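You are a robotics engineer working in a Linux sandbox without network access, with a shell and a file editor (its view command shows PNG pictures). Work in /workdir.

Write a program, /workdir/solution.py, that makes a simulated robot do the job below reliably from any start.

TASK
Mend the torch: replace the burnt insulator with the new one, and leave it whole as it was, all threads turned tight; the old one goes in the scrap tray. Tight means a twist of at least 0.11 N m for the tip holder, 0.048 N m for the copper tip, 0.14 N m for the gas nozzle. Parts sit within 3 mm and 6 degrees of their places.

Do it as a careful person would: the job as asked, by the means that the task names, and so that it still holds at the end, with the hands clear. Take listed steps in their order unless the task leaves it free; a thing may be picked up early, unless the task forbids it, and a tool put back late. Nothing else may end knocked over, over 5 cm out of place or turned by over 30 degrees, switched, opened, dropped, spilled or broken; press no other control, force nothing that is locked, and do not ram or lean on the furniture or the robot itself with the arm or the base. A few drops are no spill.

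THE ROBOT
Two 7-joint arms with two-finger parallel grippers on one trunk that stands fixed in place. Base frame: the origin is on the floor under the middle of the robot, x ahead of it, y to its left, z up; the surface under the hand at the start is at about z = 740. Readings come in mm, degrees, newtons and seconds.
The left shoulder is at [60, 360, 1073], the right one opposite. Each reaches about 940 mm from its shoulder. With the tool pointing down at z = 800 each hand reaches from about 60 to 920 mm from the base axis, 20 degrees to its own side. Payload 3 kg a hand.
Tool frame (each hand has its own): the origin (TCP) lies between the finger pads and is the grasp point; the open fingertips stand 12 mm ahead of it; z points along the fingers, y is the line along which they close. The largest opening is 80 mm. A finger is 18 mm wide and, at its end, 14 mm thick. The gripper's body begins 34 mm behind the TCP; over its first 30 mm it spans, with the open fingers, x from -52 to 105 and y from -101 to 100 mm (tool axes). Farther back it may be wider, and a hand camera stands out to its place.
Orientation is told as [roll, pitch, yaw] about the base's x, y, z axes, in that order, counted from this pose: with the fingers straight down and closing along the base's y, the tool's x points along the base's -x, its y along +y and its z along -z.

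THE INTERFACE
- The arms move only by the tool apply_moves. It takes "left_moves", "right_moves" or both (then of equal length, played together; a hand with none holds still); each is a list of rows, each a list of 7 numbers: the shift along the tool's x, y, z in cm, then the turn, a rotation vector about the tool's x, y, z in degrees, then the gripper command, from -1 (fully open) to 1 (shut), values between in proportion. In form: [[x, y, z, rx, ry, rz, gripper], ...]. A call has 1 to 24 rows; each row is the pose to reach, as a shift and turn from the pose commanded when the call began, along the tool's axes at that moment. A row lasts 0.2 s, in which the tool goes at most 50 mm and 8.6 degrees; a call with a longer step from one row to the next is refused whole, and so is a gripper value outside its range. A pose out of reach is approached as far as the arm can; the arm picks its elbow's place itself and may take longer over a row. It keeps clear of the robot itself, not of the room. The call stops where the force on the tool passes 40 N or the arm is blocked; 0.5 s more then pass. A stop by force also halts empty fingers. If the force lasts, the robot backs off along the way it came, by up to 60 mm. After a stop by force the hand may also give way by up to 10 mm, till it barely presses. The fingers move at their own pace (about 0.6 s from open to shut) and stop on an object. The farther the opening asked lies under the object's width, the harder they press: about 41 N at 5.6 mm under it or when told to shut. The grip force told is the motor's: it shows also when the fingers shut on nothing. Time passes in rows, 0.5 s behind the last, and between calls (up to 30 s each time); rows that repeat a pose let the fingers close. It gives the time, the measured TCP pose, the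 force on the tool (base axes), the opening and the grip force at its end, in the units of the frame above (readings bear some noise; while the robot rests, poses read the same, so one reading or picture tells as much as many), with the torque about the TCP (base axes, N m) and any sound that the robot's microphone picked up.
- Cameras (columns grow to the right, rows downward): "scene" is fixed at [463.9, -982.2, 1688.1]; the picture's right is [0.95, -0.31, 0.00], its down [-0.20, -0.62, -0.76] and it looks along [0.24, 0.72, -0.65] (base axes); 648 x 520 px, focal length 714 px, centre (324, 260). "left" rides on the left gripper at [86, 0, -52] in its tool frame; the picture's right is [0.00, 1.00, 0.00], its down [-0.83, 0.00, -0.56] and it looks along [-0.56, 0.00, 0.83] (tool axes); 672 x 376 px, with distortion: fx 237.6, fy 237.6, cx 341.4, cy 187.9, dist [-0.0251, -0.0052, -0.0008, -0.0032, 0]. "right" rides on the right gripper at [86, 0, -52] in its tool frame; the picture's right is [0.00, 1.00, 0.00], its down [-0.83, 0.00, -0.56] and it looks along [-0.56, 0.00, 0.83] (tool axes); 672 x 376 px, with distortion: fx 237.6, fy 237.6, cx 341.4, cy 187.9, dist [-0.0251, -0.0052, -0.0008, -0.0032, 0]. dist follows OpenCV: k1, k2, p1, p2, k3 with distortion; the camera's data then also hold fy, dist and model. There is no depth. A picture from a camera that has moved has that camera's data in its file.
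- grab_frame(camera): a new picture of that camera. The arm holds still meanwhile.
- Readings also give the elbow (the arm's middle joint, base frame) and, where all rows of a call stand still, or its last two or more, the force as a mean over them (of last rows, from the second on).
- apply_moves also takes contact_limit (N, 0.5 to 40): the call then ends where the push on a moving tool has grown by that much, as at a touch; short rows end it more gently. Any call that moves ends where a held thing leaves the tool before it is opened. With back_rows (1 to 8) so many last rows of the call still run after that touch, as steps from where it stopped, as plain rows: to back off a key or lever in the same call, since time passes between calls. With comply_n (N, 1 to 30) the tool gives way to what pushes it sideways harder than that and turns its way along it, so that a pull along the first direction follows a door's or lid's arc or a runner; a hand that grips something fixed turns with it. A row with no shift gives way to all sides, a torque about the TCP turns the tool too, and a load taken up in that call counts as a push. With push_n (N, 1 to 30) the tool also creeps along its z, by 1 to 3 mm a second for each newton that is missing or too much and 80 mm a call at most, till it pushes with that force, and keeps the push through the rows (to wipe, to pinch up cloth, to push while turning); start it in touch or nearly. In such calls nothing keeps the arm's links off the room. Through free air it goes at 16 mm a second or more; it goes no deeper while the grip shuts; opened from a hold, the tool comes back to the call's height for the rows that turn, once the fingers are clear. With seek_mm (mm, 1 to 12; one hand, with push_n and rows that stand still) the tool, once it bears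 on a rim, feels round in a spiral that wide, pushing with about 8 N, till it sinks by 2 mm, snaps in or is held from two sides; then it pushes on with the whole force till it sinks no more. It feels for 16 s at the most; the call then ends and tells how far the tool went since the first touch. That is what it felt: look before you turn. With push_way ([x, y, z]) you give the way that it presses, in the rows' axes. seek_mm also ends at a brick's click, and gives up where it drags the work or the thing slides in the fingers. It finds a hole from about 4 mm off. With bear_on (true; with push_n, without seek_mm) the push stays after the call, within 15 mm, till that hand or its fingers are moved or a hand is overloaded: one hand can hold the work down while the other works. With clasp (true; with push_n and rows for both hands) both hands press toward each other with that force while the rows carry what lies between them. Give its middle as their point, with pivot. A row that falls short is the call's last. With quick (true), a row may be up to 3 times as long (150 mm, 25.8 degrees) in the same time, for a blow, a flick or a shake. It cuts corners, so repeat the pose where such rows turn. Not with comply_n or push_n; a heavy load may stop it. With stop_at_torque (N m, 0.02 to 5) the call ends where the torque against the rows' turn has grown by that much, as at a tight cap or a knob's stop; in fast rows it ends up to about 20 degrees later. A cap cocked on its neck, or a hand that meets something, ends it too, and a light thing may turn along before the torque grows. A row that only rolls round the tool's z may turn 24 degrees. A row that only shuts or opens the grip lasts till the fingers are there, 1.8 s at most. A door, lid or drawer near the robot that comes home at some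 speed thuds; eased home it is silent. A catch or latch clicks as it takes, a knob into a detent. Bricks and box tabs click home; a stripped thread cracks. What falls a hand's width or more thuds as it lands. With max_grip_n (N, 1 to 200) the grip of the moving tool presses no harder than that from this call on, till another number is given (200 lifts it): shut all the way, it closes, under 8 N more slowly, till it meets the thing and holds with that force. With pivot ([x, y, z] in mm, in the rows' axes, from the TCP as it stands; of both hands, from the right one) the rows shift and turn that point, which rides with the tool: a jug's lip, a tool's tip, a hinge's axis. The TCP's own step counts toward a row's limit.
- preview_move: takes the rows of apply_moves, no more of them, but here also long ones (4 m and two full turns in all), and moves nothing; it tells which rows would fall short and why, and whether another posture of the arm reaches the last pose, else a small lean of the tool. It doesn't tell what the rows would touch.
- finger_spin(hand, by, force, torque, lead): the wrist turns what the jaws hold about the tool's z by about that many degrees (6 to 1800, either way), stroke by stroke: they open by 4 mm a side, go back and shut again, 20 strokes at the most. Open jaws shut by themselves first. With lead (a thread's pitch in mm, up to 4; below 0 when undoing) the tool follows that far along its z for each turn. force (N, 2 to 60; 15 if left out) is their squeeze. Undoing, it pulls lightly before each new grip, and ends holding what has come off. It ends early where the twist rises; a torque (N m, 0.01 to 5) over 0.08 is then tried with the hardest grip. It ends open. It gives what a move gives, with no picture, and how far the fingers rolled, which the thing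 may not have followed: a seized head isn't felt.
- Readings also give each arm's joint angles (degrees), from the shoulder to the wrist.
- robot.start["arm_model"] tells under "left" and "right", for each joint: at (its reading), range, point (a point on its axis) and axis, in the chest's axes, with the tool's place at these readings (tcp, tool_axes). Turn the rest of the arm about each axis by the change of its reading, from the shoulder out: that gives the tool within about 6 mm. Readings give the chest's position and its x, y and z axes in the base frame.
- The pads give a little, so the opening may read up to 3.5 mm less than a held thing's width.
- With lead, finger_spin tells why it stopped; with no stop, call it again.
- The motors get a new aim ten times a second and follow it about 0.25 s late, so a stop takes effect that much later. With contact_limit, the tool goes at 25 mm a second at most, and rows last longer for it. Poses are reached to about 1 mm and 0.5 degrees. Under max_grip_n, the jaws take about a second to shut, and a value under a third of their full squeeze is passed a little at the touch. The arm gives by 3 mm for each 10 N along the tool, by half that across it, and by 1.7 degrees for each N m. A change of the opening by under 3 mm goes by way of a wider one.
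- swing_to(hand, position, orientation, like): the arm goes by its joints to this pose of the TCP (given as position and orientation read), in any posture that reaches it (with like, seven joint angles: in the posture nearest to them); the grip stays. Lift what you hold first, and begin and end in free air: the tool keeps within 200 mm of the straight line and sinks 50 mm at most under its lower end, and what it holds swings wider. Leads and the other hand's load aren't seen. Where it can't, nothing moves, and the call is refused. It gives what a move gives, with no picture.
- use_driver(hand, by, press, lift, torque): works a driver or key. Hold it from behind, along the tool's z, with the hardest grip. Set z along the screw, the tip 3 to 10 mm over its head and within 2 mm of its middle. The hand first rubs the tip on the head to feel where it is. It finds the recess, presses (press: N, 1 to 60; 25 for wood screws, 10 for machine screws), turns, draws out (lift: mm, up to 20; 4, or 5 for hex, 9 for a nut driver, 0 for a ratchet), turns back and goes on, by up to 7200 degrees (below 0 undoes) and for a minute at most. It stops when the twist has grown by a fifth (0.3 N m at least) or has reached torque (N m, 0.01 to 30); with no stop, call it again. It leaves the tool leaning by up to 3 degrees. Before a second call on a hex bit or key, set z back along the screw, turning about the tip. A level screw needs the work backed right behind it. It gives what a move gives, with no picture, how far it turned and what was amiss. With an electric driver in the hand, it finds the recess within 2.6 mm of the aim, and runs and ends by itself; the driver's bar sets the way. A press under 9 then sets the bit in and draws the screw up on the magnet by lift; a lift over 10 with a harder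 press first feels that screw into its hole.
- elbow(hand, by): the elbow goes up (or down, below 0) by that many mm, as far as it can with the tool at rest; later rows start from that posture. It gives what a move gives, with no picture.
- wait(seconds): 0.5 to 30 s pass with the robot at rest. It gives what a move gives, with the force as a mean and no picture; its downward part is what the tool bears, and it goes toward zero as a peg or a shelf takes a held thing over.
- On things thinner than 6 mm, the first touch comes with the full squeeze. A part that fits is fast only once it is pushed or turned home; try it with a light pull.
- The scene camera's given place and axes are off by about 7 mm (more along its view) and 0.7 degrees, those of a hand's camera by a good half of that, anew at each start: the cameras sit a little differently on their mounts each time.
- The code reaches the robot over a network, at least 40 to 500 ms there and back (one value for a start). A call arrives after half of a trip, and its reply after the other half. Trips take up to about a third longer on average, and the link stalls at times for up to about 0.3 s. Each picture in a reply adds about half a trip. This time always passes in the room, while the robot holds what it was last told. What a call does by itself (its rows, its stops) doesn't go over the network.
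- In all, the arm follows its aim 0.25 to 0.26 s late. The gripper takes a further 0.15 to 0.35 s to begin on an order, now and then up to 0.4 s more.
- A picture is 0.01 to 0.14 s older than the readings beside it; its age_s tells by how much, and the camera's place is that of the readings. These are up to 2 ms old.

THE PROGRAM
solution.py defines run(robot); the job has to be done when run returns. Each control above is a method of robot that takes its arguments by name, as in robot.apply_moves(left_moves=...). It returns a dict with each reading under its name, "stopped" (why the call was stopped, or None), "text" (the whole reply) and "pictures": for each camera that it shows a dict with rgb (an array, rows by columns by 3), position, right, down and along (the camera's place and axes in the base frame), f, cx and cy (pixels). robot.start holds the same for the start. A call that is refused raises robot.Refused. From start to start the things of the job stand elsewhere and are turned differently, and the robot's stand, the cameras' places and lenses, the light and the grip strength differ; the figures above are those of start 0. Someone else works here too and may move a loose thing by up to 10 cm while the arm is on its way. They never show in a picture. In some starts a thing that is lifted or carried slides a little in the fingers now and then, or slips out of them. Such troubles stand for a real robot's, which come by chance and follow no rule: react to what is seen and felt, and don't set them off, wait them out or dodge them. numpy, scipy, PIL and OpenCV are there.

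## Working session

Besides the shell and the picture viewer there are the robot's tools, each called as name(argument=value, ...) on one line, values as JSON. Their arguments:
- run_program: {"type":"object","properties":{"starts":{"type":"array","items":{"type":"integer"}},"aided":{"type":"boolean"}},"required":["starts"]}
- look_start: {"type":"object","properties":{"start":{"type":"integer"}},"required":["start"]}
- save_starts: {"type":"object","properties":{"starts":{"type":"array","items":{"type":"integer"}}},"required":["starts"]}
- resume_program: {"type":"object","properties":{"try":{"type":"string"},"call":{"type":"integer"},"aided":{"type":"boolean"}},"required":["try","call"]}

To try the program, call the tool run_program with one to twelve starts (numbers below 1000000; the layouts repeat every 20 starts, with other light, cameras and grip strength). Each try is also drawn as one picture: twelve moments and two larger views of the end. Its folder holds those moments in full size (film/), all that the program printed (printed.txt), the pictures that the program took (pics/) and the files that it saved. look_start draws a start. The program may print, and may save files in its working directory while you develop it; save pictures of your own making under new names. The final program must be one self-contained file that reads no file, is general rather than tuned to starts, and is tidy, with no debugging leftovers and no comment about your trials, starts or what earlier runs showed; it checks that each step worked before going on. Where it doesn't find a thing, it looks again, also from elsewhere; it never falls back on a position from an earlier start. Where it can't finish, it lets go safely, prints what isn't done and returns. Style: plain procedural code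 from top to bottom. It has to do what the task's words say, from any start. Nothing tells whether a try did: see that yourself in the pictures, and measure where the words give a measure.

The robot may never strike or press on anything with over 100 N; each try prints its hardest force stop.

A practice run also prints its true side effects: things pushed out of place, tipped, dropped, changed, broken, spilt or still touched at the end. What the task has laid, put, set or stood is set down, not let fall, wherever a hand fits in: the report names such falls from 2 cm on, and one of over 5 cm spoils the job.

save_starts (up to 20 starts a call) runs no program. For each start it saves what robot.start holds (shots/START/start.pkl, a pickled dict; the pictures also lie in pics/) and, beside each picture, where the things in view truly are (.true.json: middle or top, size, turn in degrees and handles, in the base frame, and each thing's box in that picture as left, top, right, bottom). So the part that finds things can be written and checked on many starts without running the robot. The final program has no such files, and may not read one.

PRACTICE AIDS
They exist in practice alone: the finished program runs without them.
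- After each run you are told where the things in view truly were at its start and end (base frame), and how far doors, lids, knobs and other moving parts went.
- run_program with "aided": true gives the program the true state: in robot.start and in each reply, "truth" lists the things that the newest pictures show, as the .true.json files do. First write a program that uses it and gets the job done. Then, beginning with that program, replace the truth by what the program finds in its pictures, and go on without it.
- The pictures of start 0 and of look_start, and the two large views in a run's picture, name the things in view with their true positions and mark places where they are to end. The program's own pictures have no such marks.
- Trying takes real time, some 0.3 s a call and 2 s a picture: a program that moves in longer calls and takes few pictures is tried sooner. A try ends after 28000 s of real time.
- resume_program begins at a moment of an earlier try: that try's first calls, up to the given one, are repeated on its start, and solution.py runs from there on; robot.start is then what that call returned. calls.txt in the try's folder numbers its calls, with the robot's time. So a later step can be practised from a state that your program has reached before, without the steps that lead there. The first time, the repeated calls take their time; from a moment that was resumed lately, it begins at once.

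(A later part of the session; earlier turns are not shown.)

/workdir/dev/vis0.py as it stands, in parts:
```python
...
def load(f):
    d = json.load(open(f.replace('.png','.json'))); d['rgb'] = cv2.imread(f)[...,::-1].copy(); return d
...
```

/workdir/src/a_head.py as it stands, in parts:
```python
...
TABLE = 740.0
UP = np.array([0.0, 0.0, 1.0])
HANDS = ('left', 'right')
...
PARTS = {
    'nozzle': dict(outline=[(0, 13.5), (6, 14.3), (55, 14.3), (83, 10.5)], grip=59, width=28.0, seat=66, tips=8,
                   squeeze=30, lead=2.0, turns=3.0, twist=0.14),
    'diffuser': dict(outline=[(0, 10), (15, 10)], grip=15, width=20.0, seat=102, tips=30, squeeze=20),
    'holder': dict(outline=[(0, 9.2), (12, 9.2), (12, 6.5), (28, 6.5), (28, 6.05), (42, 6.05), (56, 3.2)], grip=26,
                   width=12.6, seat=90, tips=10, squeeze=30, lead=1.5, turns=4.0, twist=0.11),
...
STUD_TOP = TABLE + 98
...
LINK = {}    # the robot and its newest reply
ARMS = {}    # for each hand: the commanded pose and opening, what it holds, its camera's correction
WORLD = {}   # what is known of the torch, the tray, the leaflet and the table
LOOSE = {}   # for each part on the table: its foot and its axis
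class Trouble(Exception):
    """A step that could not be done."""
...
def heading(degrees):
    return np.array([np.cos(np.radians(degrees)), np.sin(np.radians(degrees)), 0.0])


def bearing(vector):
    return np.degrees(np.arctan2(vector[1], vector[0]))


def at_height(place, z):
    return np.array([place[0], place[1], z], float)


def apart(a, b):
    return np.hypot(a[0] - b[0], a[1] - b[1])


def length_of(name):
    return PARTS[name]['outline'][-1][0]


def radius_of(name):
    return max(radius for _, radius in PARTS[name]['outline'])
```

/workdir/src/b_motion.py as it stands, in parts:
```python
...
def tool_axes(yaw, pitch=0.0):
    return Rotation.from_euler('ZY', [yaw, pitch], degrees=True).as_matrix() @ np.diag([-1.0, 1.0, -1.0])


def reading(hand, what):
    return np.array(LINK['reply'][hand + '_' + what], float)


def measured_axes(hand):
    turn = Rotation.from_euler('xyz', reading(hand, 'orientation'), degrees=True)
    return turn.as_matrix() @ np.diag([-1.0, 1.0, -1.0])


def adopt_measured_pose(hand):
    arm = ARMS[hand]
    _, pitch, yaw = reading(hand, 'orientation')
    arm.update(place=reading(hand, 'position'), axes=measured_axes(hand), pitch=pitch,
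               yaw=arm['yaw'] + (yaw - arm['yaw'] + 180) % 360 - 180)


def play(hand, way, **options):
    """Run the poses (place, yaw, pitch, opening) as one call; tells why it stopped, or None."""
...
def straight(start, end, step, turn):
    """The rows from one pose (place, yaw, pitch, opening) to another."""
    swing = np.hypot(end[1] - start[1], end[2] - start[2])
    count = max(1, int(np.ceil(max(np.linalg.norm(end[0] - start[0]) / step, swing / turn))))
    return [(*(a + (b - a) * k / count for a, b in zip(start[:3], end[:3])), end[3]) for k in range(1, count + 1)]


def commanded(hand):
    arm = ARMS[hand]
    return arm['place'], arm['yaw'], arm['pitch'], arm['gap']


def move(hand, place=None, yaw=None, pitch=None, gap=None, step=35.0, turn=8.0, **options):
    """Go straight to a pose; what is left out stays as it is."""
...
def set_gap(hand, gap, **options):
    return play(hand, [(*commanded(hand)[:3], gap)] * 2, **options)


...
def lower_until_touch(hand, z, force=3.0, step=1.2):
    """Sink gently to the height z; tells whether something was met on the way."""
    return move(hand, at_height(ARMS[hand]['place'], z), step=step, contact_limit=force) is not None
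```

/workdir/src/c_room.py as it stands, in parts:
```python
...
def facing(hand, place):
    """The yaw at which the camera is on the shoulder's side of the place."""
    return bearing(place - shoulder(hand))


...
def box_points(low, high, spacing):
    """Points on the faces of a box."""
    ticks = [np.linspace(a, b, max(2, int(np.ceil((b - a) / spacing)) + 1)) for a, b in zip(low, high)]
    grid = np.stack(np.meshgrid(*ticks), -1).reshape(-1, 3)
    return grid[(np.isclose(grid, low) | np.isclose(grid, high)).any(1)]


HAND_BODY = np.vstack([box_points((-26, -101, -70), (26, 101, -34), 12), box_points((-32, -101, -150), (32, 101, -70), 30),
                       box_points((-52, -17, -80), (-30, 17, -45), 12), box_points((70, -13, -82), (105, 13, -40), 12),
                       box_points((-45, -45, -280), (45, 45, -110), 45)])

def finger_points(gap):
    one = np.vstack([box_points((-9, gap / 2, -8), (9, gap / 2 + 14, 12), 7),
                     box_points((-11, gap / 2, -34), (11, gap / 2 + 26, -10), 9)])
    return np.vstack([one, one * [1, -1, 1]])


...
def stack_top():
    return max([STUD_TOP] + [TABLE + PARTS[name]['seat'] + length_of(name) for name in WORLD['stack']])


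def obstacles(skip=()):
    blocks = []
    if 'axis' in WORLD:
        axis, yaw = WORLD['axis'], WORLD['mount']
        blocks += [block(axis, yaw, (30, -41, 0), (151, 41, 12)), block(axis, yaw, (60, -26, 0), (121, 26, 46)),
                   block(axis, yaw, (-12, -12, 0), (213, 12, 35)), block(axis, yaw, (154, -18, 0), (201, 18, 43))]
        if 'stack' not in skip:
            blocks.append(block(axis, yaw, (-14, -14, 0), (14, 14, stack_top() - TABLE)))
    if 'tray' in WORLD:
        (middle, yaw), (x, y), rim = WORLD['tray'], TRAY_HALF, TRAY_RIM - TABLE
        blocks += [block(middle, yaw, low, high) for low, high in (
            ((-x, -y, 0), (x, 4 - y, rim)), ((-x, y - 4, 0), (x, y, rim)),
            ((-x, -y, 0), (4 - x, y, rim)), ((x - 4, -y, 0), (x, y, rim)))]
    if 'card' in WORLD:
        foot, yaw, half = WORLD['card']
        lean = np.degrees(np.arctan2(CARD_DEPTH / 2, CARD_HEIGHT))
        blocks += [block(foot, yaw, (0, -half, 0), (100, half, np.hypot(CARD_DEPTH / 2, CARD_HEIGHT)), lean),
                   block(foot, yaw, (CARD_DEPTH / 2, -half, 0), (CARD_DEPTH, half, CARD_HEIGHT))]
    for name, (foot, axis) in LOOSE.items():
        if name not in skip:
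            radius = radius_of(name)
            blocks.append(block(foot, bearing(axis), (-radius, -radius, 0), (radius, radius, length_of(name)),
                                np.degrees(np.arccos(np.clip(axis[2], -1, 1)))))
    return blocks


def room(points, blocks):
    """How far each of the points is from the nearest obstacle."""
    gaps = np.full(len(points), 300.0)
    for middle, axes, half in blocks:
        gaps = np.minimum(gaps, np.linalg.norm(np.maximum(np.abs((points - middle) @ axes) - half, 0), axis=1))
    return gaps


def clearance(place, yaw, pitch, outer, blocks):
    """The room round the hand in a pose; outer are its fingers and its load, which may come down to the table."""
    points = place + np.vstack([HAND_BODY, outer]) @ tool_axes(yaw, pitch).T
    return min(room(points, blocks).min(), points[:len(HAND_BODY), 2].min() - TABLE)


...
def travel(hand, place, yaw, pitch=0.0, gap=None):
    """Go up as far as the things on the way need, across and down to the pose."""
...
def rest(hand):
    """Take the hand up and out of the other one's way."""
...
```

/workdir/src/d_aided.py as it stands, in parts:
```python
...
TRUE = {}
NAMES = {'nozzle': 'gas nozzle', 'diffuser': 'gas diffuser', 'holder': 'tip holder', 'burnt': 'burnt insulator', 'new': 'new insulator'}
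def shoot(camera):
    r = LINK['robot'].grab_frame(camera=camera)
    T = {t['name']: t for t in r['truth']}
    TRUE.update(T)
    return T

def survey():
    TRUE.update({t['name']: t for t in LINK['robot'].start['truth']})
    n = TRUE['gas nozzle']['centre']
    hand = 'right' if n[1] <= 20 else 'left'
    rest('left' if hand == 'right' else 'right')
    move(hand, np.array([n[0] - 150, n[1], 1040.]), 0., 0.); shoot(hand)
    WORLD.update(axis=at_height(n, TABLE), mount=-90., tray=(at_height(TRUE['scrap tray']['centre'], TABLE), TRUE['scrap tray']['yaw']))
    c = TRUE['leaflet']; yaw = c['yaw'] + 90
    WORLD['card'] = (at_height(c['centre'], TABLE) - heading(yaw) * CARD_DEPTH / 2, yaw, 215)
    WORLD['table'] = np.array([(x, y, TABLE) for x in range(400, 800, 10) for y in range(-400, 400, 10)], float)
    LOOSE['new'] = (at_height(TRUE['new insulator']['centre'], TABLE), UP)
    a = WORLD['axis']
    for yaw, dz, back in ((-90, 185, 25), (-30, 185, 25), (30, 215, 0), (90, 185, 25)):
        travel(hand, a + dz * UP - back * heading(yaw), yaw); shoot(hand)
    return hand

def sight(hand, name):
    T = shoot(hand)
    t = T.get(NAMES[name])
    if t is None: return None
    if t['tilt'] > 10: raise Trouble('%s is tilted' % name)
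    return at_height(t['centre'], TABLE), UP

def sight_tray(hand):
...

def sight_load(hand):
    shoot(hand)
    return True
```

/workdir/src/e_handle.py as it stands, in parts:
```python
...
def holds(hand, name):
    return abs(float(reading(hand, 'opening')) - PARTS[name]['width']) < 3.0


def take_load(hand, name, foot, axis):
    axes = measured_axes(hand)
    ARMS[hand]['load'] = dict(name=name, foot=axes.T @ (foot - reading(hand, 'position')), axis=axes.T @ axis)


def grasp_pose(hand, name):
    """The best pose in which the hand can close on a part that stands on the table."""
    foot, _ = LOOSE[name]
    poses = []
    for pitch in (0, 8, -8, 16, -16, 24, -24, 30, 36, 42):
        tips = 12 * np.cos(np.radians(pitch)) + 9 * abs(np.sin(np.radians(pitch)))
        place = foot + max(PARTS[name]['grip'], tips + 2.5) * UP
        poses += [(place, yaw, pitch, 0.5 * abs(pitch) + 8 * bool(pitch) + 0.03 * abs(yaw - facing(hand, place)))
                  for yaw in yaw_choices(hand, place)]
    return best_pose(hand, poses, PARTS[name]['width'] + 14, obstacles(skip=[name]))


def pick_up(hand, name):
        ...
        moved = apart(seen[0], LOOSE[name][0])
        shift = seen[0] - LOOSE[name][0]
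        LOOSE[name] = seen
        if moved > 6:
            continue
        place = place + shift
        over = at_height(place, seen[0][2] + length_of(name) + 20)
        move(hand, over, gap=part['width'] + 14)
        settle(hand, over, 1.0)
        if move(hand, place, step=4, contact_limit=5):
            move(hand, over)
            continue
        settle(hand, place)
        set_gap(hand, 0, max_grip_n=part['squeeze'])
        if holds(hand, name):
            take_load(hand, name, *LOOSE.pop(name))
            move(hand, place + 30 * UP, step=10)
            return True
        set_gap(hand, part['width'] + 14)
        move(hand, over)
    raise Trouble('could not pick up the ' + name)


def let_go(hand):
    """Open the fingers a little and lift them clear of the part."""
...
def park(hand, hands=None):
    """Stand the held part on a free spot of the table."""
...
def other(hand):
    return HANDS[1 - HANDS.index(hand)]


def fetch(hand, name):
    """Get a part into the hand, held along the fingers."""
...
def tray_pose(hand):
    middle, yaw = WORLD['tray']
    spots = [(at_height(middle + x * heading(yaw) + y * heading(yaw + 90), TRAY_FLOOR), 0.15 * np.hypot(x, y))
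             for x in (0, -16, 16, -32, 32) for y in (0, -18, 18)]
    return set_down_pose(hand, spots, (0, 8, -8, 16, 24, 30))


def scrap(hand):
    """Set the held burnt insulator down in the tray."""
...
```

resume_program(try="015_start0", call=274, aided=true)

```text
start 0: the program ran to its end; ended at 670 s after 132 calls; force stops 0; side effects: tn nozzle is still touched; picture: runs/020_start0/film.png
truly, at the start (base frame, mm): new insulator middle [674.0, -246.0, 746.0], turned 96.0 degrees; gas nozzle middle [760.0, -100.0, 847.0], turned -90.0 degrees; scrap top [766.0, 59.0, 744.0], turned -178.0 degrees; scrap tray middle [766.0, 59.0, 755.0], turned -178.0 degrees
truly, at the end (base frame, mm): new insulator middle [761.0, -100.0, 824.0], turned 105.0 degrees; gas diffuser middle [760.0, -100.0, 849.0], turned -84.0 degrees; tip holder middle [760.0, -100.0, 844.0], turned 7.0 degrees; copper tip middle [760.0, -100.0, 870.0], turned 7.0 degrees; gas nozzle middle [760.0, -100.0, 847.0], turned -39.0 degrees; burnt insulator middle [767.0, 59.0, 750.0], turned -57.0 degrees; scrap top [766.0, 59.0, 744.0], turned -178.0 degrees; scrap tray middle [766.0, 59.0, 755.0], turned -178.0 degrees; leaflet middle [1011.0, -127.0, 873.0], turned -70.0 degrees
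tighten [(-35.0, 847.0)]
  58 [0.23, 0.2, 0.17] 28.6 -36.0
  56 [0.28, 0.23, 0.23] 28.6 -38.0
  54 [0.38, 0.34, 0.37] 28.6 -39.0
  52 [0.3, 0.32, 0.2] 28.6 -39.0
  50 [0.36, 0.3, 0.29] 28.6 -39.0
  48 [0.27, 0.27, 0.25] 28.6 -39.0
  46 [0.29, 0.22, 0.21] 28.6 -39.0
  44 [0.18, 0.2, 0.2] 28.6 -39.0
  42 [0.17, 0.17, 0.13] 28.5 -39.0
  40 [0.05, 0.04, 0.07] 28.3 -39.0
  38 [0.03, 0.06, 0.04] 27.7 -39.0
  36 [0.21, 0.23, 0.22] 27.6 -39.0
  35 [0.59, 0.62, 0.55] 27.6 -39.0
  33 [0.6, 0.58, 0.59] 28.0 -39.0
  31 [0.57, 0.56, 0.53] 28.2 -39.0
  29 [0.45, 0.4, 0.39] 28.5 -39.0
  27 [0.45, 0.43, 0.4] 28.5 -39.0
  25 [0.37, 0.47, 0.38] 28.6 -39.0
  23 [0.37, 0.34, 0.32] 28.6 -39.0
  20 [0.36, 0.27, 0.29] 28.7 -39.0
  18 [0.31, 0.28, 0.27] 28.6 -39.0
  16 [0.23, 0.25, 0.22] 28.6 -39.0
  14 [0.21, 0.22, 0.2] 28.9 -39.0
  12 [0.17, 0.13, 0.13] 28.3 -39.0
  10 [0.03, 0.04, 0.06] 28.0 -39.0
  8 [0.07, 0.06, 0.01] 28.0 -39.0
```

```bash
cd /workdir/src; python - <<'E'
import re
def sub(f, a, b):
    s = open(f).read(); assert a in s, (f, a); open(f, 'w').write(s.replace(a, b))
def redef(f, name, new):
    s = open(f).read(); m = re.search(r'^def %s\(.*?(?=^\S|\Z)' % name, s, re.S | re.M); assert m, name
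    tail = '\n\n\n' if m.end() < len(s) else '\n'
    open(f, 'w').write(s[:m.start()] + new.strip('\n') + tail + s[m.end():])
open('ed.py', 'w').write('''import re
def sub(f, a, b):
    s = open(f).read(); assert s.count(a) == 1, (f, a, s.count(a)); open(f, 'w').write(s.replace(a, b))
def redef(f, name, new):
    s = open(f).read(); m = re.search(r'^def %s\\(.*?(?=^\\S|\\Z)' % name, s, re.S | re.M); assert m, name
    tail = '\\n\\n\\n' if m.end() < len(s) else '\\n'
    open(f, 'w').write(s[:m.start()] + (new.strip('\\n') + tail if new.strip() else '') + s[m.end():])
''')
redef('b_motion.py', 'settle', '''
def settle(hand, goal, within=0.8):
    """Bring the measured TCP onto the goal: the joints stop a little short of what they are told."""
    misses = []
    for _ in range(6):
        miss = goal - reading(hand, 'position')
        if np.linalg.norm(miss[:2]) < within and abs(miss[2]) < 1.5:
            break
        misses.append(miss)
        if len(misses) == 3:
            ARMS[hand]['place'] = ARMS[hand]['place'] - np.mean(misses[1:], axis=0)
        _, yaw, pitch, gap = commanded(hand)
        nudge = np.clip(miss, -2.0, 2.0)
        if play(hand, [(goal + share * nudge, yaw, pitch, gap) for share in (0.7, 0.0)]):
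            break
''')
redef('c_room.py', 'block', '''
def block(origin, yaw, low, high, lean=0.0, margin=0.0):
    """An obstacle: all within the margin of a box between two corners, in a frame at the origin."""
    axes = Rotation.from_euler('ZY', [yaw, lean], degrees=True).as_matrix()
    low, high = np.array(low, float), np.array(high, float)
    return origin + axes @ (low + high) / 2, axes, (high - low) / 2, margin


def rod(foot, axis, length, radius):
    lean = np.degrees(np.arccos(np.clip(axis[2], -1, 1)))
    end = min(radius, length) / 2
    return block(foot, bearing(axis), (0, 0, end), (0, 0, length - end), lean, radius)
''')
sub('c_room.py', '''        blocks += [block(axis, yaw, (30, -41, 0), (151, 41, 12)), block(axis, yaw, (60, -26, 0), (121, 26, 46)),
                   block(axis, yaw, (-12, -12, 0), (213, 12, 35)), block(axis, yaw, (154, -18, 0), (201, 18, 43))]
        if 'stack' not in skip:
            blocks.append(block(axis, yaw, (-14, -14, 0), (14, 14, stack_top() - TABLE)))
''', '''        blocks += [block(axis, yaw, (30, -41, 0), (151, 41, 12)), block(axis, yaw, (60, -26, 0), (121, 26, 46)),
                   rod(axis + 22 * UP, heading(yaw), 213, 12), block(axis, yaw, (154, -18, 0), (201, 18, 43))]
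        if 'stack' not in skip:
            blocks += [rod(axis, UP, PARTS['nozzle']['seat'], 13), rod(axis, UP, PARTS['new']['seat'], 11),
                       rod(axis, UP, STUD_TOP - TABLE, 5)]
            blocks += [rod(axis + PARTS[name]['seat'] * UP, UP, length_of(name), radius_of(name))
                       for name in WORLD['stack']]
''')
sub('c_room.py', '''    for name, (foot, axis) in LOOSE.items():
        if name not in skip:
            radius = radius_of(name)
            blocks.append(block(foot, bearing(axis), (-radius, -radius, 0), (radius, radius, length_of(name)),
                                np.degrees(np.arccos(np.clip(axis[2], -1, 1)))))
    return blocks
''', '''    return blocks + [rod(*LOOSE[name], length_of(name), radius_of(name)) for name in LOOSE if name not in skip]
''')
sub('c_room.py', '''    for middle, axes, half in blocks:
        gaps = np.minimum(gaps, np.linalg.norm(np.maximum(np.abs((points - middle) @ axes) - half, 0), axis=1))
''', '''    for middle, axes, half, margin in blocks:
        outside = np.maximum(np.abs((points - middle) @ axes) - half, 0)
        gaps = np.minimum(gaps, np.linalg.norm(outside, axis=1) - margin)
''')
sub('c_room.py', 'box_points((-45, -45, -280), (45, 45, -110), 45)])', 'box_points((-45, -45, -280), (45, 45, -110), 45), box_points((30, -4, -110), (80, 4, -80), 12)])')
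sub('e_handle.py', "settle(hand, over, 1.0)", "settle(hand, over, 2.0)")
sub('e_handle.py', "        settle(hand, place)\n", "        settle(hand, place, 1.2)\n")
sub('e_handle.py', "(0, 8, -8, 16, -16, 24, -24, 30, 36, 42)", "(0, 6, -6, 12, -12, 18, -18, 24, 30, 36, 42)")
sub('e_handle.py', "            move(hand, place + 30 * UP, step=10)\n", "            move(hand, place + 30 * UP, step=10); shoot(hand)\n")
sub('d_aided.py', '''    n = TRUE['gas nozzle']['centre']
    hand = 'right' if n[1] <= 20 else 'left'
    rest('left' if hand == 'right' else 'right')
    move(hand, np.array([n[0] - 150, n[1], 1040.]), 0., 0.); shoot(hand)
''', '''    for h in HANDS: rest(h)
    for h in HANDS: shoot(h)
    shoot('scene')
    n = TRUE['gas nozzle']['centre']
    hand = 'right' if n[1] <= 20 else 'left'
    move(hand, np.array([n[0] - 130, n[1], 1040.]), 0., 0.); shoot(hand)
''')
sub('d_aided.py', '''    for yaw, dz, back in ((-90, 185, 25), (-30, 185, 25), (30, 215, 0), (90, 185, 25)):
        travel(hand, a + dz * UP - back * heading(yaw), yaw); shoot(hand)
''', '''    f = facing(hand, a)
    for yaw, dz, back in ((-90, 185, 25), (-30, 215, 0), (30, 180, 50), (90, 185, 25)):
        travel(hand, a + dz * UP - back * heading(f + yaw), f + yaw); shoot(hand)
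''')
sub('d_aided.py', "    if t['tilt'] > 10: raise Trouble('%s is tilted' % name)\n", "    if t['tilt'] > 10: raise Trouble('%s is tilted' % name)\n    if name in LOOSE and apart(t['centre'], LOOSE[name][0]) > 4: print('MOVED', name, LOOSE[name][0], t['centre'])\n")
redef('d_aided.py', 'sight_load', '''
def sight_load(hand):
    T = shoot(hand); load = ARMS[hand]['load']; name = load['name']; t = T.get(NAMES[name])
    R = measured_axes(hand); mid = reading(hand, 'position') + R @ (load['foot'] + load['axis'] * (14 if name == 'holder' else length_of(name) / 2))
    if t is None: print('LOAD unseen', name); return
    d = R.T @ (t['centre'] - mid)
    if np.linalg.norm(d) > 2 or abs(t['tilt'] - np.degrees(np.arccos(min(1, (R @ load['axis'])[2])))) > 2.5: print('SLID', name, d, t['tilt'])
    if np.linalg.norm(d) > 20: raise Trouble('dropped ' + name)
''')
E
cat > f_torch.py <<'E'


# ---------------------------------------------------------------- work on the torch

def on_axis(z):
    return at_height(WORLD['axis'], z)


def seated_grip(name):
    return TABLE + PARTS[name]['seat'] + PARTS[name]['grip']


def stroke_ends(hand):
    """The lowest and the highest yaw between which the hand can turn freely on the torch."""
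    place, blocks, fingers = on_axis(seated_grip('holder')), obstacles(skip=['stack']), finger_points(40)
    ends = []
    for way in (-1, 1):
        yaw = facing(hand, place) + 30 * way
        while abs(yaw - facing(hand, place)) < 89 and clearance(place, yaw + 10 * way, 0, fingers, blocks) > 12:
            yaw += 10 * way
        ends.append(yaw)
    return ends


def reach_onto_torch(hand, name, z, yaw):
    """Come down over the torch with open fingers, to the height z."""
    over = on_axis(stack_top() + 35)
    travel(hand, over, yaw, gap=PARTS[name]['width'] + 16)
    settle(hand, over, 2.0)
    if move(hand, on_axis(z), step=5, contact_limit=6):
        move(hand, over)
        raise Trouble('the fingers met something on the way to the ' + name)
    settle(hand, on_axis(z), 1.2)


def feel_axis(hand):
    """Pinch the nozzle from two sides: each time the fingers draw the TCP onto its middle."""
    z, ahead = seated_grip('nozzle'), facing(hand, WORLD['axis'])
    reach_onto_torch(hand, 'nozzle', z, ahead + 45)
    for yaw in (ahead + 45, ahead - 45):
        move(hand, on_axis(z), yaw, turn=22)
        set_gap(hand, 0, max_grip_n=200)
        if not holds(hand, 'nozzle'):
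            raise Trouble('the nozzle is not between the fingers')
        across = heading(yaw + 90)
        WORLD['axis'] = WORLD['axis'] + across * (across @ (reading(hand, 'position') - WORLD['axis']))
        set_gap(hand, PARTS['nozzle']['width'] + 12)
    print('axis', WORLD['axis'])


def stroke(hand, name, z, start, end, **options):
    """Open, turn the hand to the start, shut at the height z, and turn to the end along the thread."""
    part = PARTS[name]
    opened = (*commanded(hand)[:3], part['width'] + 9)
    ready = (on_axis(z), start, 0.0, part['width'] + 9)
    shut = (*ready[:3], 0.0)
    turned = (on_axis(z + part['lead'] * (end - start) / 360), end, 0.0, 0.0)
    return play(hand, [opened] * 2 + straight(opened, ready, 10, 23) + [shut] * 2 + straight(shut, turned, 10, 23),
                max_grip_n=200, **options)


def comes_off(hand):
    """Pull lightly: a part that is off its thread rises with the hand."""
    place, before = ARMS[hand]['place'], reading(hand, 'position')[2]
    move(hand, place + 5 * UP, step=1.7)
    if reading(hand, 'position')[2] - before > 2.5 and reading(hand, 'ft_force')[2] > -4:
        return True
    move(hand, place)
    return False


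def lift_off(hand, name, foot):
    """Draw the held part straight up off the torch."""
    take_load(hand, name, on_axis(foot), UP)
    WORLD['stack'].remove(name)
    rise = stack_top() + 22 - foot
    if move(hand, on_axis(ARMS[hand]['place'][2] + rise), step=5, contact_limit=12):
        raise Trouble('the %s does not come off' % name)


def unscrew(hand, name):
    part = PARTS[name]
    z, turned = seated_grip(name), 0.0
    low, high = stroke_ends(hand)
    if apart(ARMS[hand]['place'], WORLD['axis']) > 5 or ARMS[hand]['place'][2] > z + 5:
        reach_onto_torch(hand, name, z, low)
    while turned < 360 * (part['turns'] + 3):
        stop = stroke(hand, name, z + part['lead'] * turned / 360, low, high)
        if stop or not holds(hand, name):
            raise Trouble('could not turn the ' + name)
        turned += high - low
        if turned > 360 * (part['turns'] - 0.6) and comes_off(hand):
            print(name, 'off after', turned)
            lift_off(hand, name, reading(hand, 'position')[2] - part['grip'])
            return
    raise Trouble('the %s does not come off its thread' % name)


def pull_off(hand, name):
    reach_onto_torch(hand, name, seated_grip(name), facing(hand, WORLD['axis']))
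    set_gap(hand, 0, max_grip_n=PARTS[name]['squeeze'])
    if not holds(hand, name):
        raise Trouble('the %s is not between the fingers' % name)
    lift_off(hand, name, TABLE + PARTS[name]['seat'])


def slide_on(hand, name, foot, yaw):
    """Lower the held part over the torch until its foot is at the given height."""
    below = tool_axes(yaw) @ ARMS[hand]['load']['foot']
    top = stack_top()
    travel(hand, on_axis(top + 22) - below, yaw)
    sight_load(hand)
    over = on_axis(top + 4) - below
    move(hand, over, step=5)
    settle(hand, over)
    lower_until_touch(hand, foot - below[2] - 6, force=4, step=2.0)
    print(name, 'foot at', round(reading(hand, 'position')[2] + below[2], 1), 'for', foot)
    if reading(hand, 'position')[2] + below[2] > foot + 3:
        play(hand, [commanded(hand)] * 2, push_n=8, seek_mm=3)
        print(name, 'after seek', round(reading(hand, 'position')[2] + below[2], 1))
    shoot(hand)


def put_on(hand, name):
    fetch(hand, name)
    slide_on(hand, name, TABLE + PARTS[name]['seat'], facing(hand, WORLD['axis']))
    let_go(hand)
    WORLD['stack'].append(name)
    shoot(hand)


def mean_twist(hand):
    twists = [reading(hand, 'wrist_torque')[2]]
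    for _ in range(2):
        LINK['reply'] = LINK['robot'].wait(seconds=0.5)
        twists.append(reading(hand, 'wrist_torque')[2])
    return np.mean(twists)


def turn_tight(hand, twist, last_yaw, times):
    """Turn the gripped part on in small steps until it has resisted with this twist so many times."""
    while ARMS[hand]['yaw'] > last_yaw:
        move(hand, yaw=ARMS[hand]['yaw'] - 2.5)
        if reading(hand, 'wrist_torque')[2] > 0.7 * twist and mean_twist(hand) > twist:
            times -= 1
            if not times:
                return True
    return False


def leave_torch(hand, name):
    set_gap(hand, PARTS[name]['width'] + 14)
    move(hand, on_axis(stack_top() + 40), step=15)


def screw_on(hand, name):
    part = PARTS[name]
    fetch(hand, name)
    low, high = stroke_ends(hand)
    slide_on(hand, name, TABLE + part['seat'] + part['lead'] * part['turns'], high)
    z = reading(hand, 'position')[2] - 1.0
    move(hand, on_axis(z - part['lead'] * (high - low) / 360), low, turn=15)
    if comes_off(hand):
        raise Trouble('the thread of the %s has not taken' % name)
    turned = high - low
    ARMS[hand]['load'] = None
    WORLD['stack'].append(name)
    while turned < 360 * (part['turns'] + 2):
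        stop = stroke(hand, name, z - part['lead'] * turned / 360, high, low, stop_at_torque=0.1)
        turned += high - ARMS[hand]['yaw']
        if stop:
            break
    print(name, 'turned', turned)
    shoot(hand)


def tighten_nozzle(hand):
    low, high = stroke_ends(hand)
    stroke(hand, 'nozzle', seated_grip('nozzle'), high, high)
    print('nozzle tight', turn_tight(hand, 0.22, low, 2))
    leave_torch(hand, 'nozzle')
    shoot(hand)


def tighten_holder(hand):
    """The pads slip on the round neck, so take the hexagon, with the hand leaning back to clear the tip."""
    leave_torch(hand, 'holder')
    ahead = facing(hand, WORLD['axis'])
    place = on_axis(TABLE + PARTS['holder']['seat'] + 16.5)
    back = -heading(ahead + 45)
    travel(hand, place + 70 * UP + 45 * back, ahead + 45, -47.0, gap=30)
    move(hand, place + 22 * (UP + back), step=10)
    settle(hand, place + 22 * (UP + back), 1.5)
    if move(hand, place, step=3, contact_limit=5):
        raise Trouble('the fingers met something on the way to the hexagon')
    settle(hand, place, 1.2)
    set_gap(hand, 0, max_grip_n=200)
    shoot(hand)
    print('holder tight', turn_tight(hand, 0.16, ahead - 45, 3), ahead + 45 - ARMS[hand]['yaw'])
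    set_gap(hand, 30)
    move(hand, place + 70 * UP - 45 * heading(ARMS[hand]['yaw']), step=12)
    shoot(hand)


def tighten_tip(hand):
    ahead, z = facing(hand, WORLD['axis']), seated_grip('holder') + 17
    reach_onto_torch(hand, 'holder', z, ahead + 30)
    set_gap(hand, 0, max_grip_n=200)
    print('tip', move(hand, yaw=ahead - 30, turn=3, stop_at_torque=0.07), ahead + 30 - ARMS[hand]['yaw'])
    leave_torch(hand, 'holder')
    shoot(hand)


def run(robot):
    LINK.update(robot=robot, reply=robot.start)
    WORLD.update(stack=['burnt', 'holder', 'diffuser', 'nozzle'])
    for hand in HANDS:
        ARMS[hand] = dict(yaw=0.0, gap=80.0, load=None)
        adopt_measured_pose(hand)
    try:
        hand = survey()
        feel_axis(hand)
        unscrew(hand, 'nozzle'); sight_load(hand); park(hand)
        pull_off(hand, 'diffuser'); sight_load(hand); park(hand)
        unscrew(hand, 'holder'); sight_load(hand); park(hand)
        pull_off(hand, 'burnt'); sight_load(hand); scrap(hand)
        put_on(hand, 'new')
        screw_on(hand, 'holder')
        tighten_holder(hand)
        tighten_tip(hand)
        put_on(hand, 'diffuser')
        screw_on(hand, 'nozzle')
        tighten_nozzle(hand)
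        rest(hand)
        print('DONE')
    except Trouble as e:
        print('TROUBLE', e)
        shoot(hand); shoot('scene')
E
cat a_head.py b_motion.py c_room.py d_aided.py e_handle.py f_torch.py z_spy.py > ../solution.py; cd ..; cat > dev/plan_test.py <<'E'
import sys, json, time, numpy as np
sys.path.insert(0, '/workdir')
import solution as s
np.set_printoptions(precision=0, suppress=True)
for k in range(20):
    d = json.load(open(f'/workdir/runs/{"012" if k<10 else "013"}_start{k}/survey.json')); T = d['T']; h = d['h']
    s.WORLD.clear(); s.LOOSE.clear()
    s.WORLD.update(stack=[], axis=s.at_height(T['gas nozzle']['centre'], 740), mount=-90., tray=(s.at_height(T['scrap tray']['centre'], 740), T['scrap tray']['yaw']))
    c = T['leaflet']; yaw = c['yaw'] + 90
    s.WORLD['card'] = (s.at_height(c['centre'], 740) - s.heading(yaw) * s.CARD_DEPTH / 2, yaw, 215)
    s.LOOSE['new'] = (s.at_height(T['new insulator']['centre'], 740), s.UP)
    out = []
    t = time.time()
    for hand in (h, s.other(h)):
        s.ARMS[hand] = dict(load=dict(name='burnt', foot=np.array([0, 0, 15.]), axis=np.array([0, 0, -1.])))
        for p in (s.grasp_pose(hand, 'new'), s.tray_pose(hand)):
            out.append('%4.0f y%4.0f p%3.0f' % (p[0], p[2], p[3]) if p else '      None     ')
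    print(k, h[0], ' | '.join(out), np.array(s.stroke_ends(h)) - s.facing(h, s.WORLD['axis']), '%.1fs' % (time.time() - t))
E
python dev/plan_test.py
```

```text
0 r   19 y  -9 p  0 |       None      |   -7 y-195 p 36 |    9 y -58 p  0 [-90.  90.] 1.0s
1 r  -39 y 215 p 30 |   13 y  30 p  0 |  -43 y-215 p 30 |   12 y   7 p  0 [-90.  90.] 1.1s
2 r   25 y  18 p  0 |   12 y -15 p  0 |   24 y -70 p  0 |   13 y -25 p  0 [-90.  90.] 1.4s
3 r       None      |   13 y   0 p  0 |   -3 y-182 p 30 |   13 y  -8 p  0 [-90.  90.] 1.3s
4 r   11 y   0 p  0 |    9 y  21 p -8 |  -42 y-181 p 30 |   12 y  16 p  0 [-90.  90.] 1.4s
5 r  -35 y 170 p 12 |   13 y  43 p  0 |       None      |   11 y -89 p  0 [-90.  90.] 1.6s
6 r   25 y  22 p  0 |   11 y -51 p  0 |   25 y -45 p  0 |   10 y -59 p  0 [-90.  90.] 1.5s
7 l    3 y-153 p  6 |   13 y -23 p  0 |  -28 y 199 p 18 |    7 y -28 p  0 [-90.  90.] 1.3s
8 r   21 y  12 p  0 |   11 y -39 p  0 |   -2 y-184 p 30 |   13 y -64 p  0 [-90.  90.] 1.5s
9 r   12 y 163 p  0 |   12 y -20 p  0 |       None      |   13 y -31 p  0 [-90.  90.] 1.4s
10 r   25 y  15 p  0 |   11 y  96 p  0 |   24 y -25 p  0 |   11 y -93 p  0 [-90.  90.] 1.5s
11 r   20 y  16 p  0 |   11 y -24 p  0 |   10 y -12 p-12 |   12 y -30 p  0 [-90.  90.] 1.2s
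12 l    7 y -96 p  0 |   13 y -16 p  0 |   10 y  92 p  0 |   12 y  13 p  0 [-90.  90.] 1.5s
13 r   25 y  28 p  0 |   13 y  12 p  0 |   24 y -58 p  0 |   12 y  -6 p  0 [-90.  90.] 1.4s
14 l   24 y  -2 p  0 |   13 y -18 p  0 |   25 y  39 p  0 |   -0 y 186 p 16 [-90.  90.] 1.0s
15 r   25 y  29 p  0 |  -21 y 175 p 16 |   25 y -34 p  0 |       None      [-90.  90.] 0.4s
16 r   25 y  16 p  0 |  -12 y   1 p -8 |   25 y -41 p  0 |   -5 y  -2 p -8 [-90.  90.] 1.2s
17 r   25 y  30 p  0 |   12 y -21 p  0 |   23 y-106 p  0 |   14 y -24 p  0 [-90.  90.] 1.4s
18 l  -19 y-215 p 18 |   11 y  10 p  0 |  -10 y 148 p 18 |   13 y  28 p  0 [-90.  90.] 2.0s
19 l    8 y-194 p  0 |   12 y  -6 p  0 |   10 y 167 p  0 |   13 y  14 p  0 [-90.  90.] 1.5s
```

```bash
cd /workdir/src; python - <<'E'
from ed import *
sub('c_room.py', '(26, 101, -34), 12)', '(26, 101, -34), 9)')
E
cat > build.sh <<'E'
cd /workdir/src
case $1 in
 aided) cat a_head.py b_motion.py c_room.py d_aided.py e_handle.py f_torch.py z_spy.py > ../solution.py;;
 dev) cat a_head.py b_motion.py c_room.py d_vision.py e_handle.py f_torch.py $2 z_spy.py > ../solution.py;;
 final) cat a_head.py b_motion.py c_room.py d_vision.py e_handle.py f_torch.py > ../solution.py;;
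esac
python -m py_compile ../solution.py
E
bash build.sh aided
```

```text
(no output)
```

run_program(starts=[1,2,3,4,5,6,7,8,9,12,15,18], aided=true)

```text
start 1: the program ran to its end; ended at 574 s after 286 calls; force stops 0; side effects: none; picture: runs/021_start1/film.png
truly, at the start (base frame, mm): new insulator middle [841.0, 0.0, 746.0], turned 108.0 degrees; gas nozzle middle [810.0, -100.0, 847.0], turned -90.0 degrees; scrap top [713.0, -59.0, 744.0], turned -86.0 degrees
truly, at the end (base frame, mm): new insulator middle [810.0, -100.0, 824.0], turned -86.0 degrees; gas nozzle middle [810.0, -100.0, 847.0], turned -86.0 degrees; burnt insulator middle [714.0, -59.0, 750.0], turned -80.0 degrees; scrap top [713.0, -59.0, 744.0], turned -86.0 degrees
axis [ 810.1 -100.2  740. ]
nozzle off after 1080.0
holder off after 1620.0
new foot at 818.0 for 818.0
holder foot at 835.9 for 836.0
holder turned 1462.1059512845188
holder tight True 25.0
tip stopped in row 2 (right hand): the torque grew by the amount asked; the commanded pose is now the measured one 0.505951284518801
diffuser foot at 856.3 for 842.0
diffuser after seek 841.6
nozzle foot at 812.4 for 812.0
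nozzle turned 1066.8059512845189
nozzle tight True
DONE

start 2: the program ran to its end; ended at 539 s after 270 calls; force stops 0; side effects: none; picture: runs/021_start2/film.png
truly, at the start (base frame, mm): new insulator middle [535.0, -206.0, 746.0], turned 121.0 degrees; gas nozzle middle [760.0, -100.0, 847.0], turned -90.0 degrees; scrap top [676.0, -79.0, 744.0], turned 70.0 degrees
truly, at the end (base frame, mm): new insulator middle [760.0, -99.0, 824.0], turned 123.0 degrees; gas nozzle middle [760.0, -100.0, 847.0], turned -84.0 degrees; burnt insulator middle [676.0, -78.0, 750.0], turned -125.0 degrees; scrap top [676.0, -79.0, 744.0], turned 70.0 degrees
axis [760.1 -99.8 740. ]
nozzle off after 1080.0
SLID nozzle [-0.1  0.7  2.2] 1
holder off after 1620.0
new foot at 817.9 for 818.0
holder foot at 836.1 for 836.0
holder turned 1449.9889686718257
holder tight True 27.5
tip stopped in row 3 (right hand): the torque grew by the amount asked; the commanded pose is now the measured one 5.388968671825793
diffuser foot at 856.9 for 842.0
diffuser after seek 841.7
nozzle foot at 811.4 for 812.0
nozzle turned 1066.488968671826
nozzle tight True
DONE

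start 3: the program crashed; ended at 8 s after 7 calls; force stops 0; side effects: none; picture: runs/021_start3/film.png
truly, at the start (base frame, mm): new insulator middle [864.0, 39.0, 746.0], turned 17.0 degrees; gas nozzle middle [810.0, -100.0, 847.0], turned -90.0 degrees; scrap top [702.0, -58.0, 744.0], turned -94.0 degrees
truly, at the end (base frame, mm): new insulator middle [864.0, 39.0, 746.0], turned 17.0 degrees; gas nozzle middle [810.0, -100.0, 847.0], turned -90.0 degrees; scrap top [702.0, -58.0, 744.0], turned -94.0 degrees; scrap tray middle [702.0, -58.0, 755.0], turned -94.0 degrees
Traceback (most recent call last):
  File "solution.py", line 804, in run
    _job(spy)
    ~~~~^^^^^
  File "solution.py", line 753, in run
    hand = survey()
  File "solution.py", line 352, in survey
    c = TRUE['leaflet']; yaw = c['yaw'] + 90
        ~~~~^^^^^^^^^^^
KeyError: 'leaflet'

start 4: the program crashed; ended at 7 s after 7 calls; force stops 0; side effects: none; picture: runs/021_start4/film.png
truly, at the start (base frame, mm): new insulator middle [794.0, -89.0, 746.0], turned 56.0 degrees; copper tip middle [710.0, -50.0, 870.0], turned -90.0 degrees; gas nozzle middle [710.0, -50.0, 847.0], turned -90.0 degrees; scrap top [739.0, 54.0, 744.0], turned 112.0 degrees; scrap tray middle [739.0, 54.0, 755.0], turned 112.0 degrees
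truly, at the end (base frame, mm): new insulator middle [794.0, -89.0, 746.0], turned 56.0 degrees; copper tip middle [710.0, -50.0, 870.0], turned -90.0 degrees; gas nozzle middle [710.0, -50.0, 847.0], turned -90.0 degrees; scrap top [739.0, 54.0, 744.0], turned 112.0 degrees; scrap tray middle [739.0, 54.0, 755.0], turned 112.0 degrees
Traceback (most recent call last):
  File "solution.py", line 804, in run
    _job(spy)
    ~~~~^^^^^
  File "solution.py", line 753, in run
    hand = survey()
  File "solution.py", line 352, in survey
    c = TRUE['leaflet']; yaw = c['yaw'] + 90
        ~~~~^^^^^^^^^^^
KeyError: 'leaflet'

start 5: the program crashed; ended at 11 s after 7 calls; force stops 0; side effects: none; picture: runs/021_start5/film.png
truly, at the start (base frame, mm): new insulator middle [832.0, -80.0, 746.0], turned 92.0 degrees; gas nozzle middle [760.0, 0.0, 847.0], turned -90.0 degrees; scrap top [647.0, 103.0, 744.0], turned -24.0 degrees; scrap tray middle [647.0, 103.0, 755.0], turned -24.0 degrees
truly, at the end (base frame, mm): new insulator middle [832.0, -80.0, 746.0], turned 92.0 degrees; gas nozzle middle [760.0, 0.0, 847.0], turned -90.0 degrees; scrap top [647.0, 103.0, 744.0], turned -24.0 degrees; scrap tray middle [647.0, 103.0, 755.0], turned -24.0 degrees
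Traceback (most recent call last):
  File "solution.py", line 804, in run
    _job(spy)
    ~~~~^^^^^
  File "solution.py", line 753, in run
    hand = survey()
  File "solution.py", line 352, in survey
    c = TRUE['leaflet']; yaw = c['yaw'] + 90
        ~~~~^^^^^^^^^^^
KeyError: 'leaflet'

start 6: the program ran to its end; ended at 573 s after 284 calls; force stops 0; side effects: none; picture: runs/021_start6/film.png
truly, at the start (base frame, mm): new insulator middle [567.0, -151.0, 746.0], turned 29.0 degrees; gas nozzle middle [710.0, 0.0, 847.0], turned -90.0 degrees; scrap top [708.0, 74.0, 744.0], turned -166.0 degrees; scrap tray middle [708.0, 74.0, 755.0], turned -166.0 degrees
truly, at the end (base frame, mm): new insulator middle [710.0, 1.0, 824.0], turned 38.0 degrees; gas nozzle middle [710.0, 0.0, 847.0], turned -84.0 degrees; burnt insulator middle [708.0, 74.0, 750.0], turned -171.0 degrees; scrap top [708.0, 74.0, 744.0], turned -166.0 degrees
axis [710.   0. 740.]
nozzle off after 1080.0
holder off after 1620.0
SLID holder [-1.4  0.3  1.5] 0
SLID holder [-1.  -0.   1.8] 0
new foot at 818.0 for 818.0
holder foot at 836.0 for 836.0
holder turned 1453.5812123589503
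holder tight True 45.0
tip stopped in row 2 (right hand): the torque grew by the amount asked; the commanded pose is now the measured one 0.6812123589503116
diffuser foot at 841.5 for 842.0
nozzle foot at 811.9 for 812.0
nozzle turned 1069.6812123589502
nozzle tight True
DONE

start 7: the program crashed; ended at 7 s after 7 calls; force stops 0; side effects: none; picture: runs/021_start7/film.png
truly, at the start (base frame, mm): new insulator middle [794.0, 43.0, 746.0], turned -142.0 degrees; gas nozzle middle [710.0, 50.0, 847.0], turned -90.0 degrees; scrap top [662.0, 165.0, 744.0], turned -118.0 degrees; scrap tray middle [662.0, 165.0, 755.0], turned -118.0 degrees
truly, at the end (base frame, mm): new insulator middle [794.0, 43.0, 746.0], turned -142.0 degrees; gas nozzle middle [710.0, 50.0, 847.0], turned -90.0 degrees; scrap top [662.0, 165.0, 744.0], turned -118.0 degrees; scrap tray middle [662.0, 165.0, 755.0], turned -118.0 degrees
Traceback (most recent call last):
  File "solution.py", line 804, in run
    _job(spy)
    ~~~~^^^^^
  File "solution.py", line 753, in run
    hand = survey()
  File "solution.py", line 352, in survey
    c = TRUE['leaflet']; yaw = c['yaw'] + 90
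        ~~~~^^^^^^^^^^^
KeyError: 'leaflet'

start 8: the program ran to its end; ended at 513 s after 260 calls; force stops 0; side effects: none; picture: runs/021_start8/film.png
truly, at the start (base frame, mm): new insulator middle [669.0, -236.0, 746.0], turned 54.0 degrees; gas nozzle middle [760.0, -100.0, 847.0], turned -90.0 degrees; scrap top [681.0, 12.0, 744.0], turned -153.0 degrees; scrap tray middle [681.0, 12.0, 755.0], turned -153.0 degrees
truly, at the end (base frame, mm): new insulator middle [760.0, -100.0, 824.0], turned 61.0 degrees; gas nozzle middle [760.0, -100.0, 847.0], turned -84.0 degrees; burnt insulator middle [680.0, 12.0, 750.0], turned -149.0 degrees; scrap top [681.0, 12.0, 744.0], turned -153.0 degrees
axis [ 760.  -100.1  740. ]
nozzle off after 1080.0
holder off after 1620.0
new foot at 817.8 for 818.0
holder foot at 836.2 for 836.0
holder turned 1459.0678031123596
holder tight True 20.0
tip stopped in row 2 (right hand): the torque grew by the amount asked; the commanded pose is now the measured one 0.9678031123594479
diffuser foot at 841.7 for 842.0
nozzle foot at 812.1 for 812.0
nozzle turned 1068.5678031123593
nozzle tight True
DONE

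start 9: the program ran to its end; ended at 514 s after 261 calls; force stops 0; side effects: none; picture: runs/021_start9/film.png
truly, at the start (base frame, mm): new insulator middle [829.0, -189.0, 746.0], turned 105.0 degrees; gas nozzle middle [760.0, 0.0, 847.0], turned -90.0 degrees; scrap top [669.0, 62.0, 744.0], turned 65.0 degrees; scrap tray middle [669.0, 62.0, 755.0], turned 65.0 degrees
truly, at the end (base frame, mm): new insulator middle [760.0, 0.0, 824.0], turned -32.0 degrees; gas nozzle middle [760.0, 0.0, 847.0], turned -83.0 degrees; burnt insulator middle [669.0, 63.0, 750.0], turned -137.0 degrees; scrap top [669.0, 62.0, 744.0], turned 65.0 degrees
axis [759.8   0.1 740. ]
nozzle off after 1080.0
holder off after 1620.0
new foot at 818.1 for 818.0
holder foot at 836.2 for 836.0
holder turned 1446.3247127079808
holder tight True 40.0
tip stopped in row 2 (right hand): the torque grew by the amount asked; the commanded pose is now the measured one 1.3247127079806802
diffuser foot at 841.9 for 842.0
nozzle foot at 811.6 for 812.0
nozzle turned 1072.4247127079807
nozzle tight True
DONE

start 12: the program crashed; ended at 9 s after 7 calls; force stops 0; side effects: none; picture: runs/021_start12/film.png
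truly, at the start (base frame, mm): new insulator middle [576.0, 104.0, 746.0], turned -116.0 degrees; gas nozzle middle [610.0, 50.0, 847.0], turned -90.0 degrees; scrap top [452.0, 168.0, 744.0], turned 99.0 degrees; scrap tray middle [452.0, 168.0, 755.0], turned 99.0 degrees
truly, at the end (base frame, mm): new insulator middle [576.0, 104.0, 746.0], turned -116.0 degrees; gas nozzle middle [610.0, 50.0, 847.0], turned -90.0 degrees; scrap top [452.0, 168.0, 744.0], turned 99.0 degrees; scrap tray middle [452.0, 168.0, 755.0], turned 99.0 degrees
Traceback (most recent call last):
  File "solution.py", line 804, in run
    _job(spy)
    ~~~~^^^^^
  File "solution.py", line 753, in run
    hand = survey()
  File "solution.py", line 352, in survey
    c = TRUE['leaflet']; yaw = c['yaw'] + 90
        ~~~~^^^^^^^^^^^
KeyError: 'leaflet'

start 15: the program crashed; ended at 9 s after 7 calls; force stops 0; side effects: none; picture: runs/021_start15/film.png
truly, at the start (base frame, mm): new insulator middle [648.0, -36.0, 746.0], turned 90.0 degrees; copper tip middle [760.0, -100.0, 870.0], turned -90.0 degrees; gas nozzle middle [760.0, -100.0, 847.0], turned -90.0 degrees; scrap top [842.0, -73.0, 744.0], turned -123.0 degrees
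truly, at the end (base frame, mm): new insulator middle [648.0, -36.0, 746.0], turned 90.0 degrees; gas nozzle middle [760.0, -100.0, 847.0], turned -90.0 degrees; scrap top [842.0, -73.0, 744.0], turned -123.0 degrees; scrap tray middle [842.0, -73.0, 755.0], turned -123.0 degrees
Traceback (most recent call last):
  File "solution.py", line 804, in run
    _job(spy)
    ~~~~^^^^^
  File "solution.py", line 753, in run
    hand = survey()
  File "solution.py", line 352, in survey
    c = TRUE['leaflet']; yaw = c['yaw'] + 90
        ~~~~^^^^^^^^^^^
KeyError: 'leaflet'

start 18: the program ran to its end; ended at 566 s after 293 calls; force stops 0; side effects: none; picture: runs/021_start18/film.png
truly, at the start (base frame, mm): new insulator middle [642.0, 90.0, 746.0], turned 48.0 degrees; gas nozzle middle [660.0, 50.0, 847.0], turned -90.0 degrees; scrap top [468.0, -44.0, 744.0], turned -56.0 degrees; scrap tray middle [468.0, -44.0, 755.0], turned -56.0 degrees; leaflet middle [821.0, 126.0, 873.0], turned -87.0 degrees
truly, at the end (base frame, mm): copper tip middle [660.0, 50.0, 870.0], turned 78.0 degrees; gas nozzle middle [660.0, 50.0, 847.0], turned -95.0 degrees; burnt insulator middle [469.0, -44.0, 750.0], turned -53.0 degrees; scrap top [468.0, -44.0, 744.0], turned -56.0 degrees
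axis [660.1  49.8 740. ]
nozzle off after 1080.0
holder off after 1620.0
MOVED new [ 420. -250.  740.] [444.0, -212.0, 746.0]
new foot at 817.7 for 818.0
holder foot at 836.0 for 836.0
holder turned 1451.0670032758128
holder tight True 35.0
tip stopped in row 2 (left hand): the torque grew by the amount asked; the commanded pose is now the measured one 0.46700327581282863
diffuser foot at 856.5 for 842.0
diffuser after seek 841.6
nozzle foot at 812.0 for 812.0
nozzle turned 1064.167003275813
nozzle tight True
DONE
```

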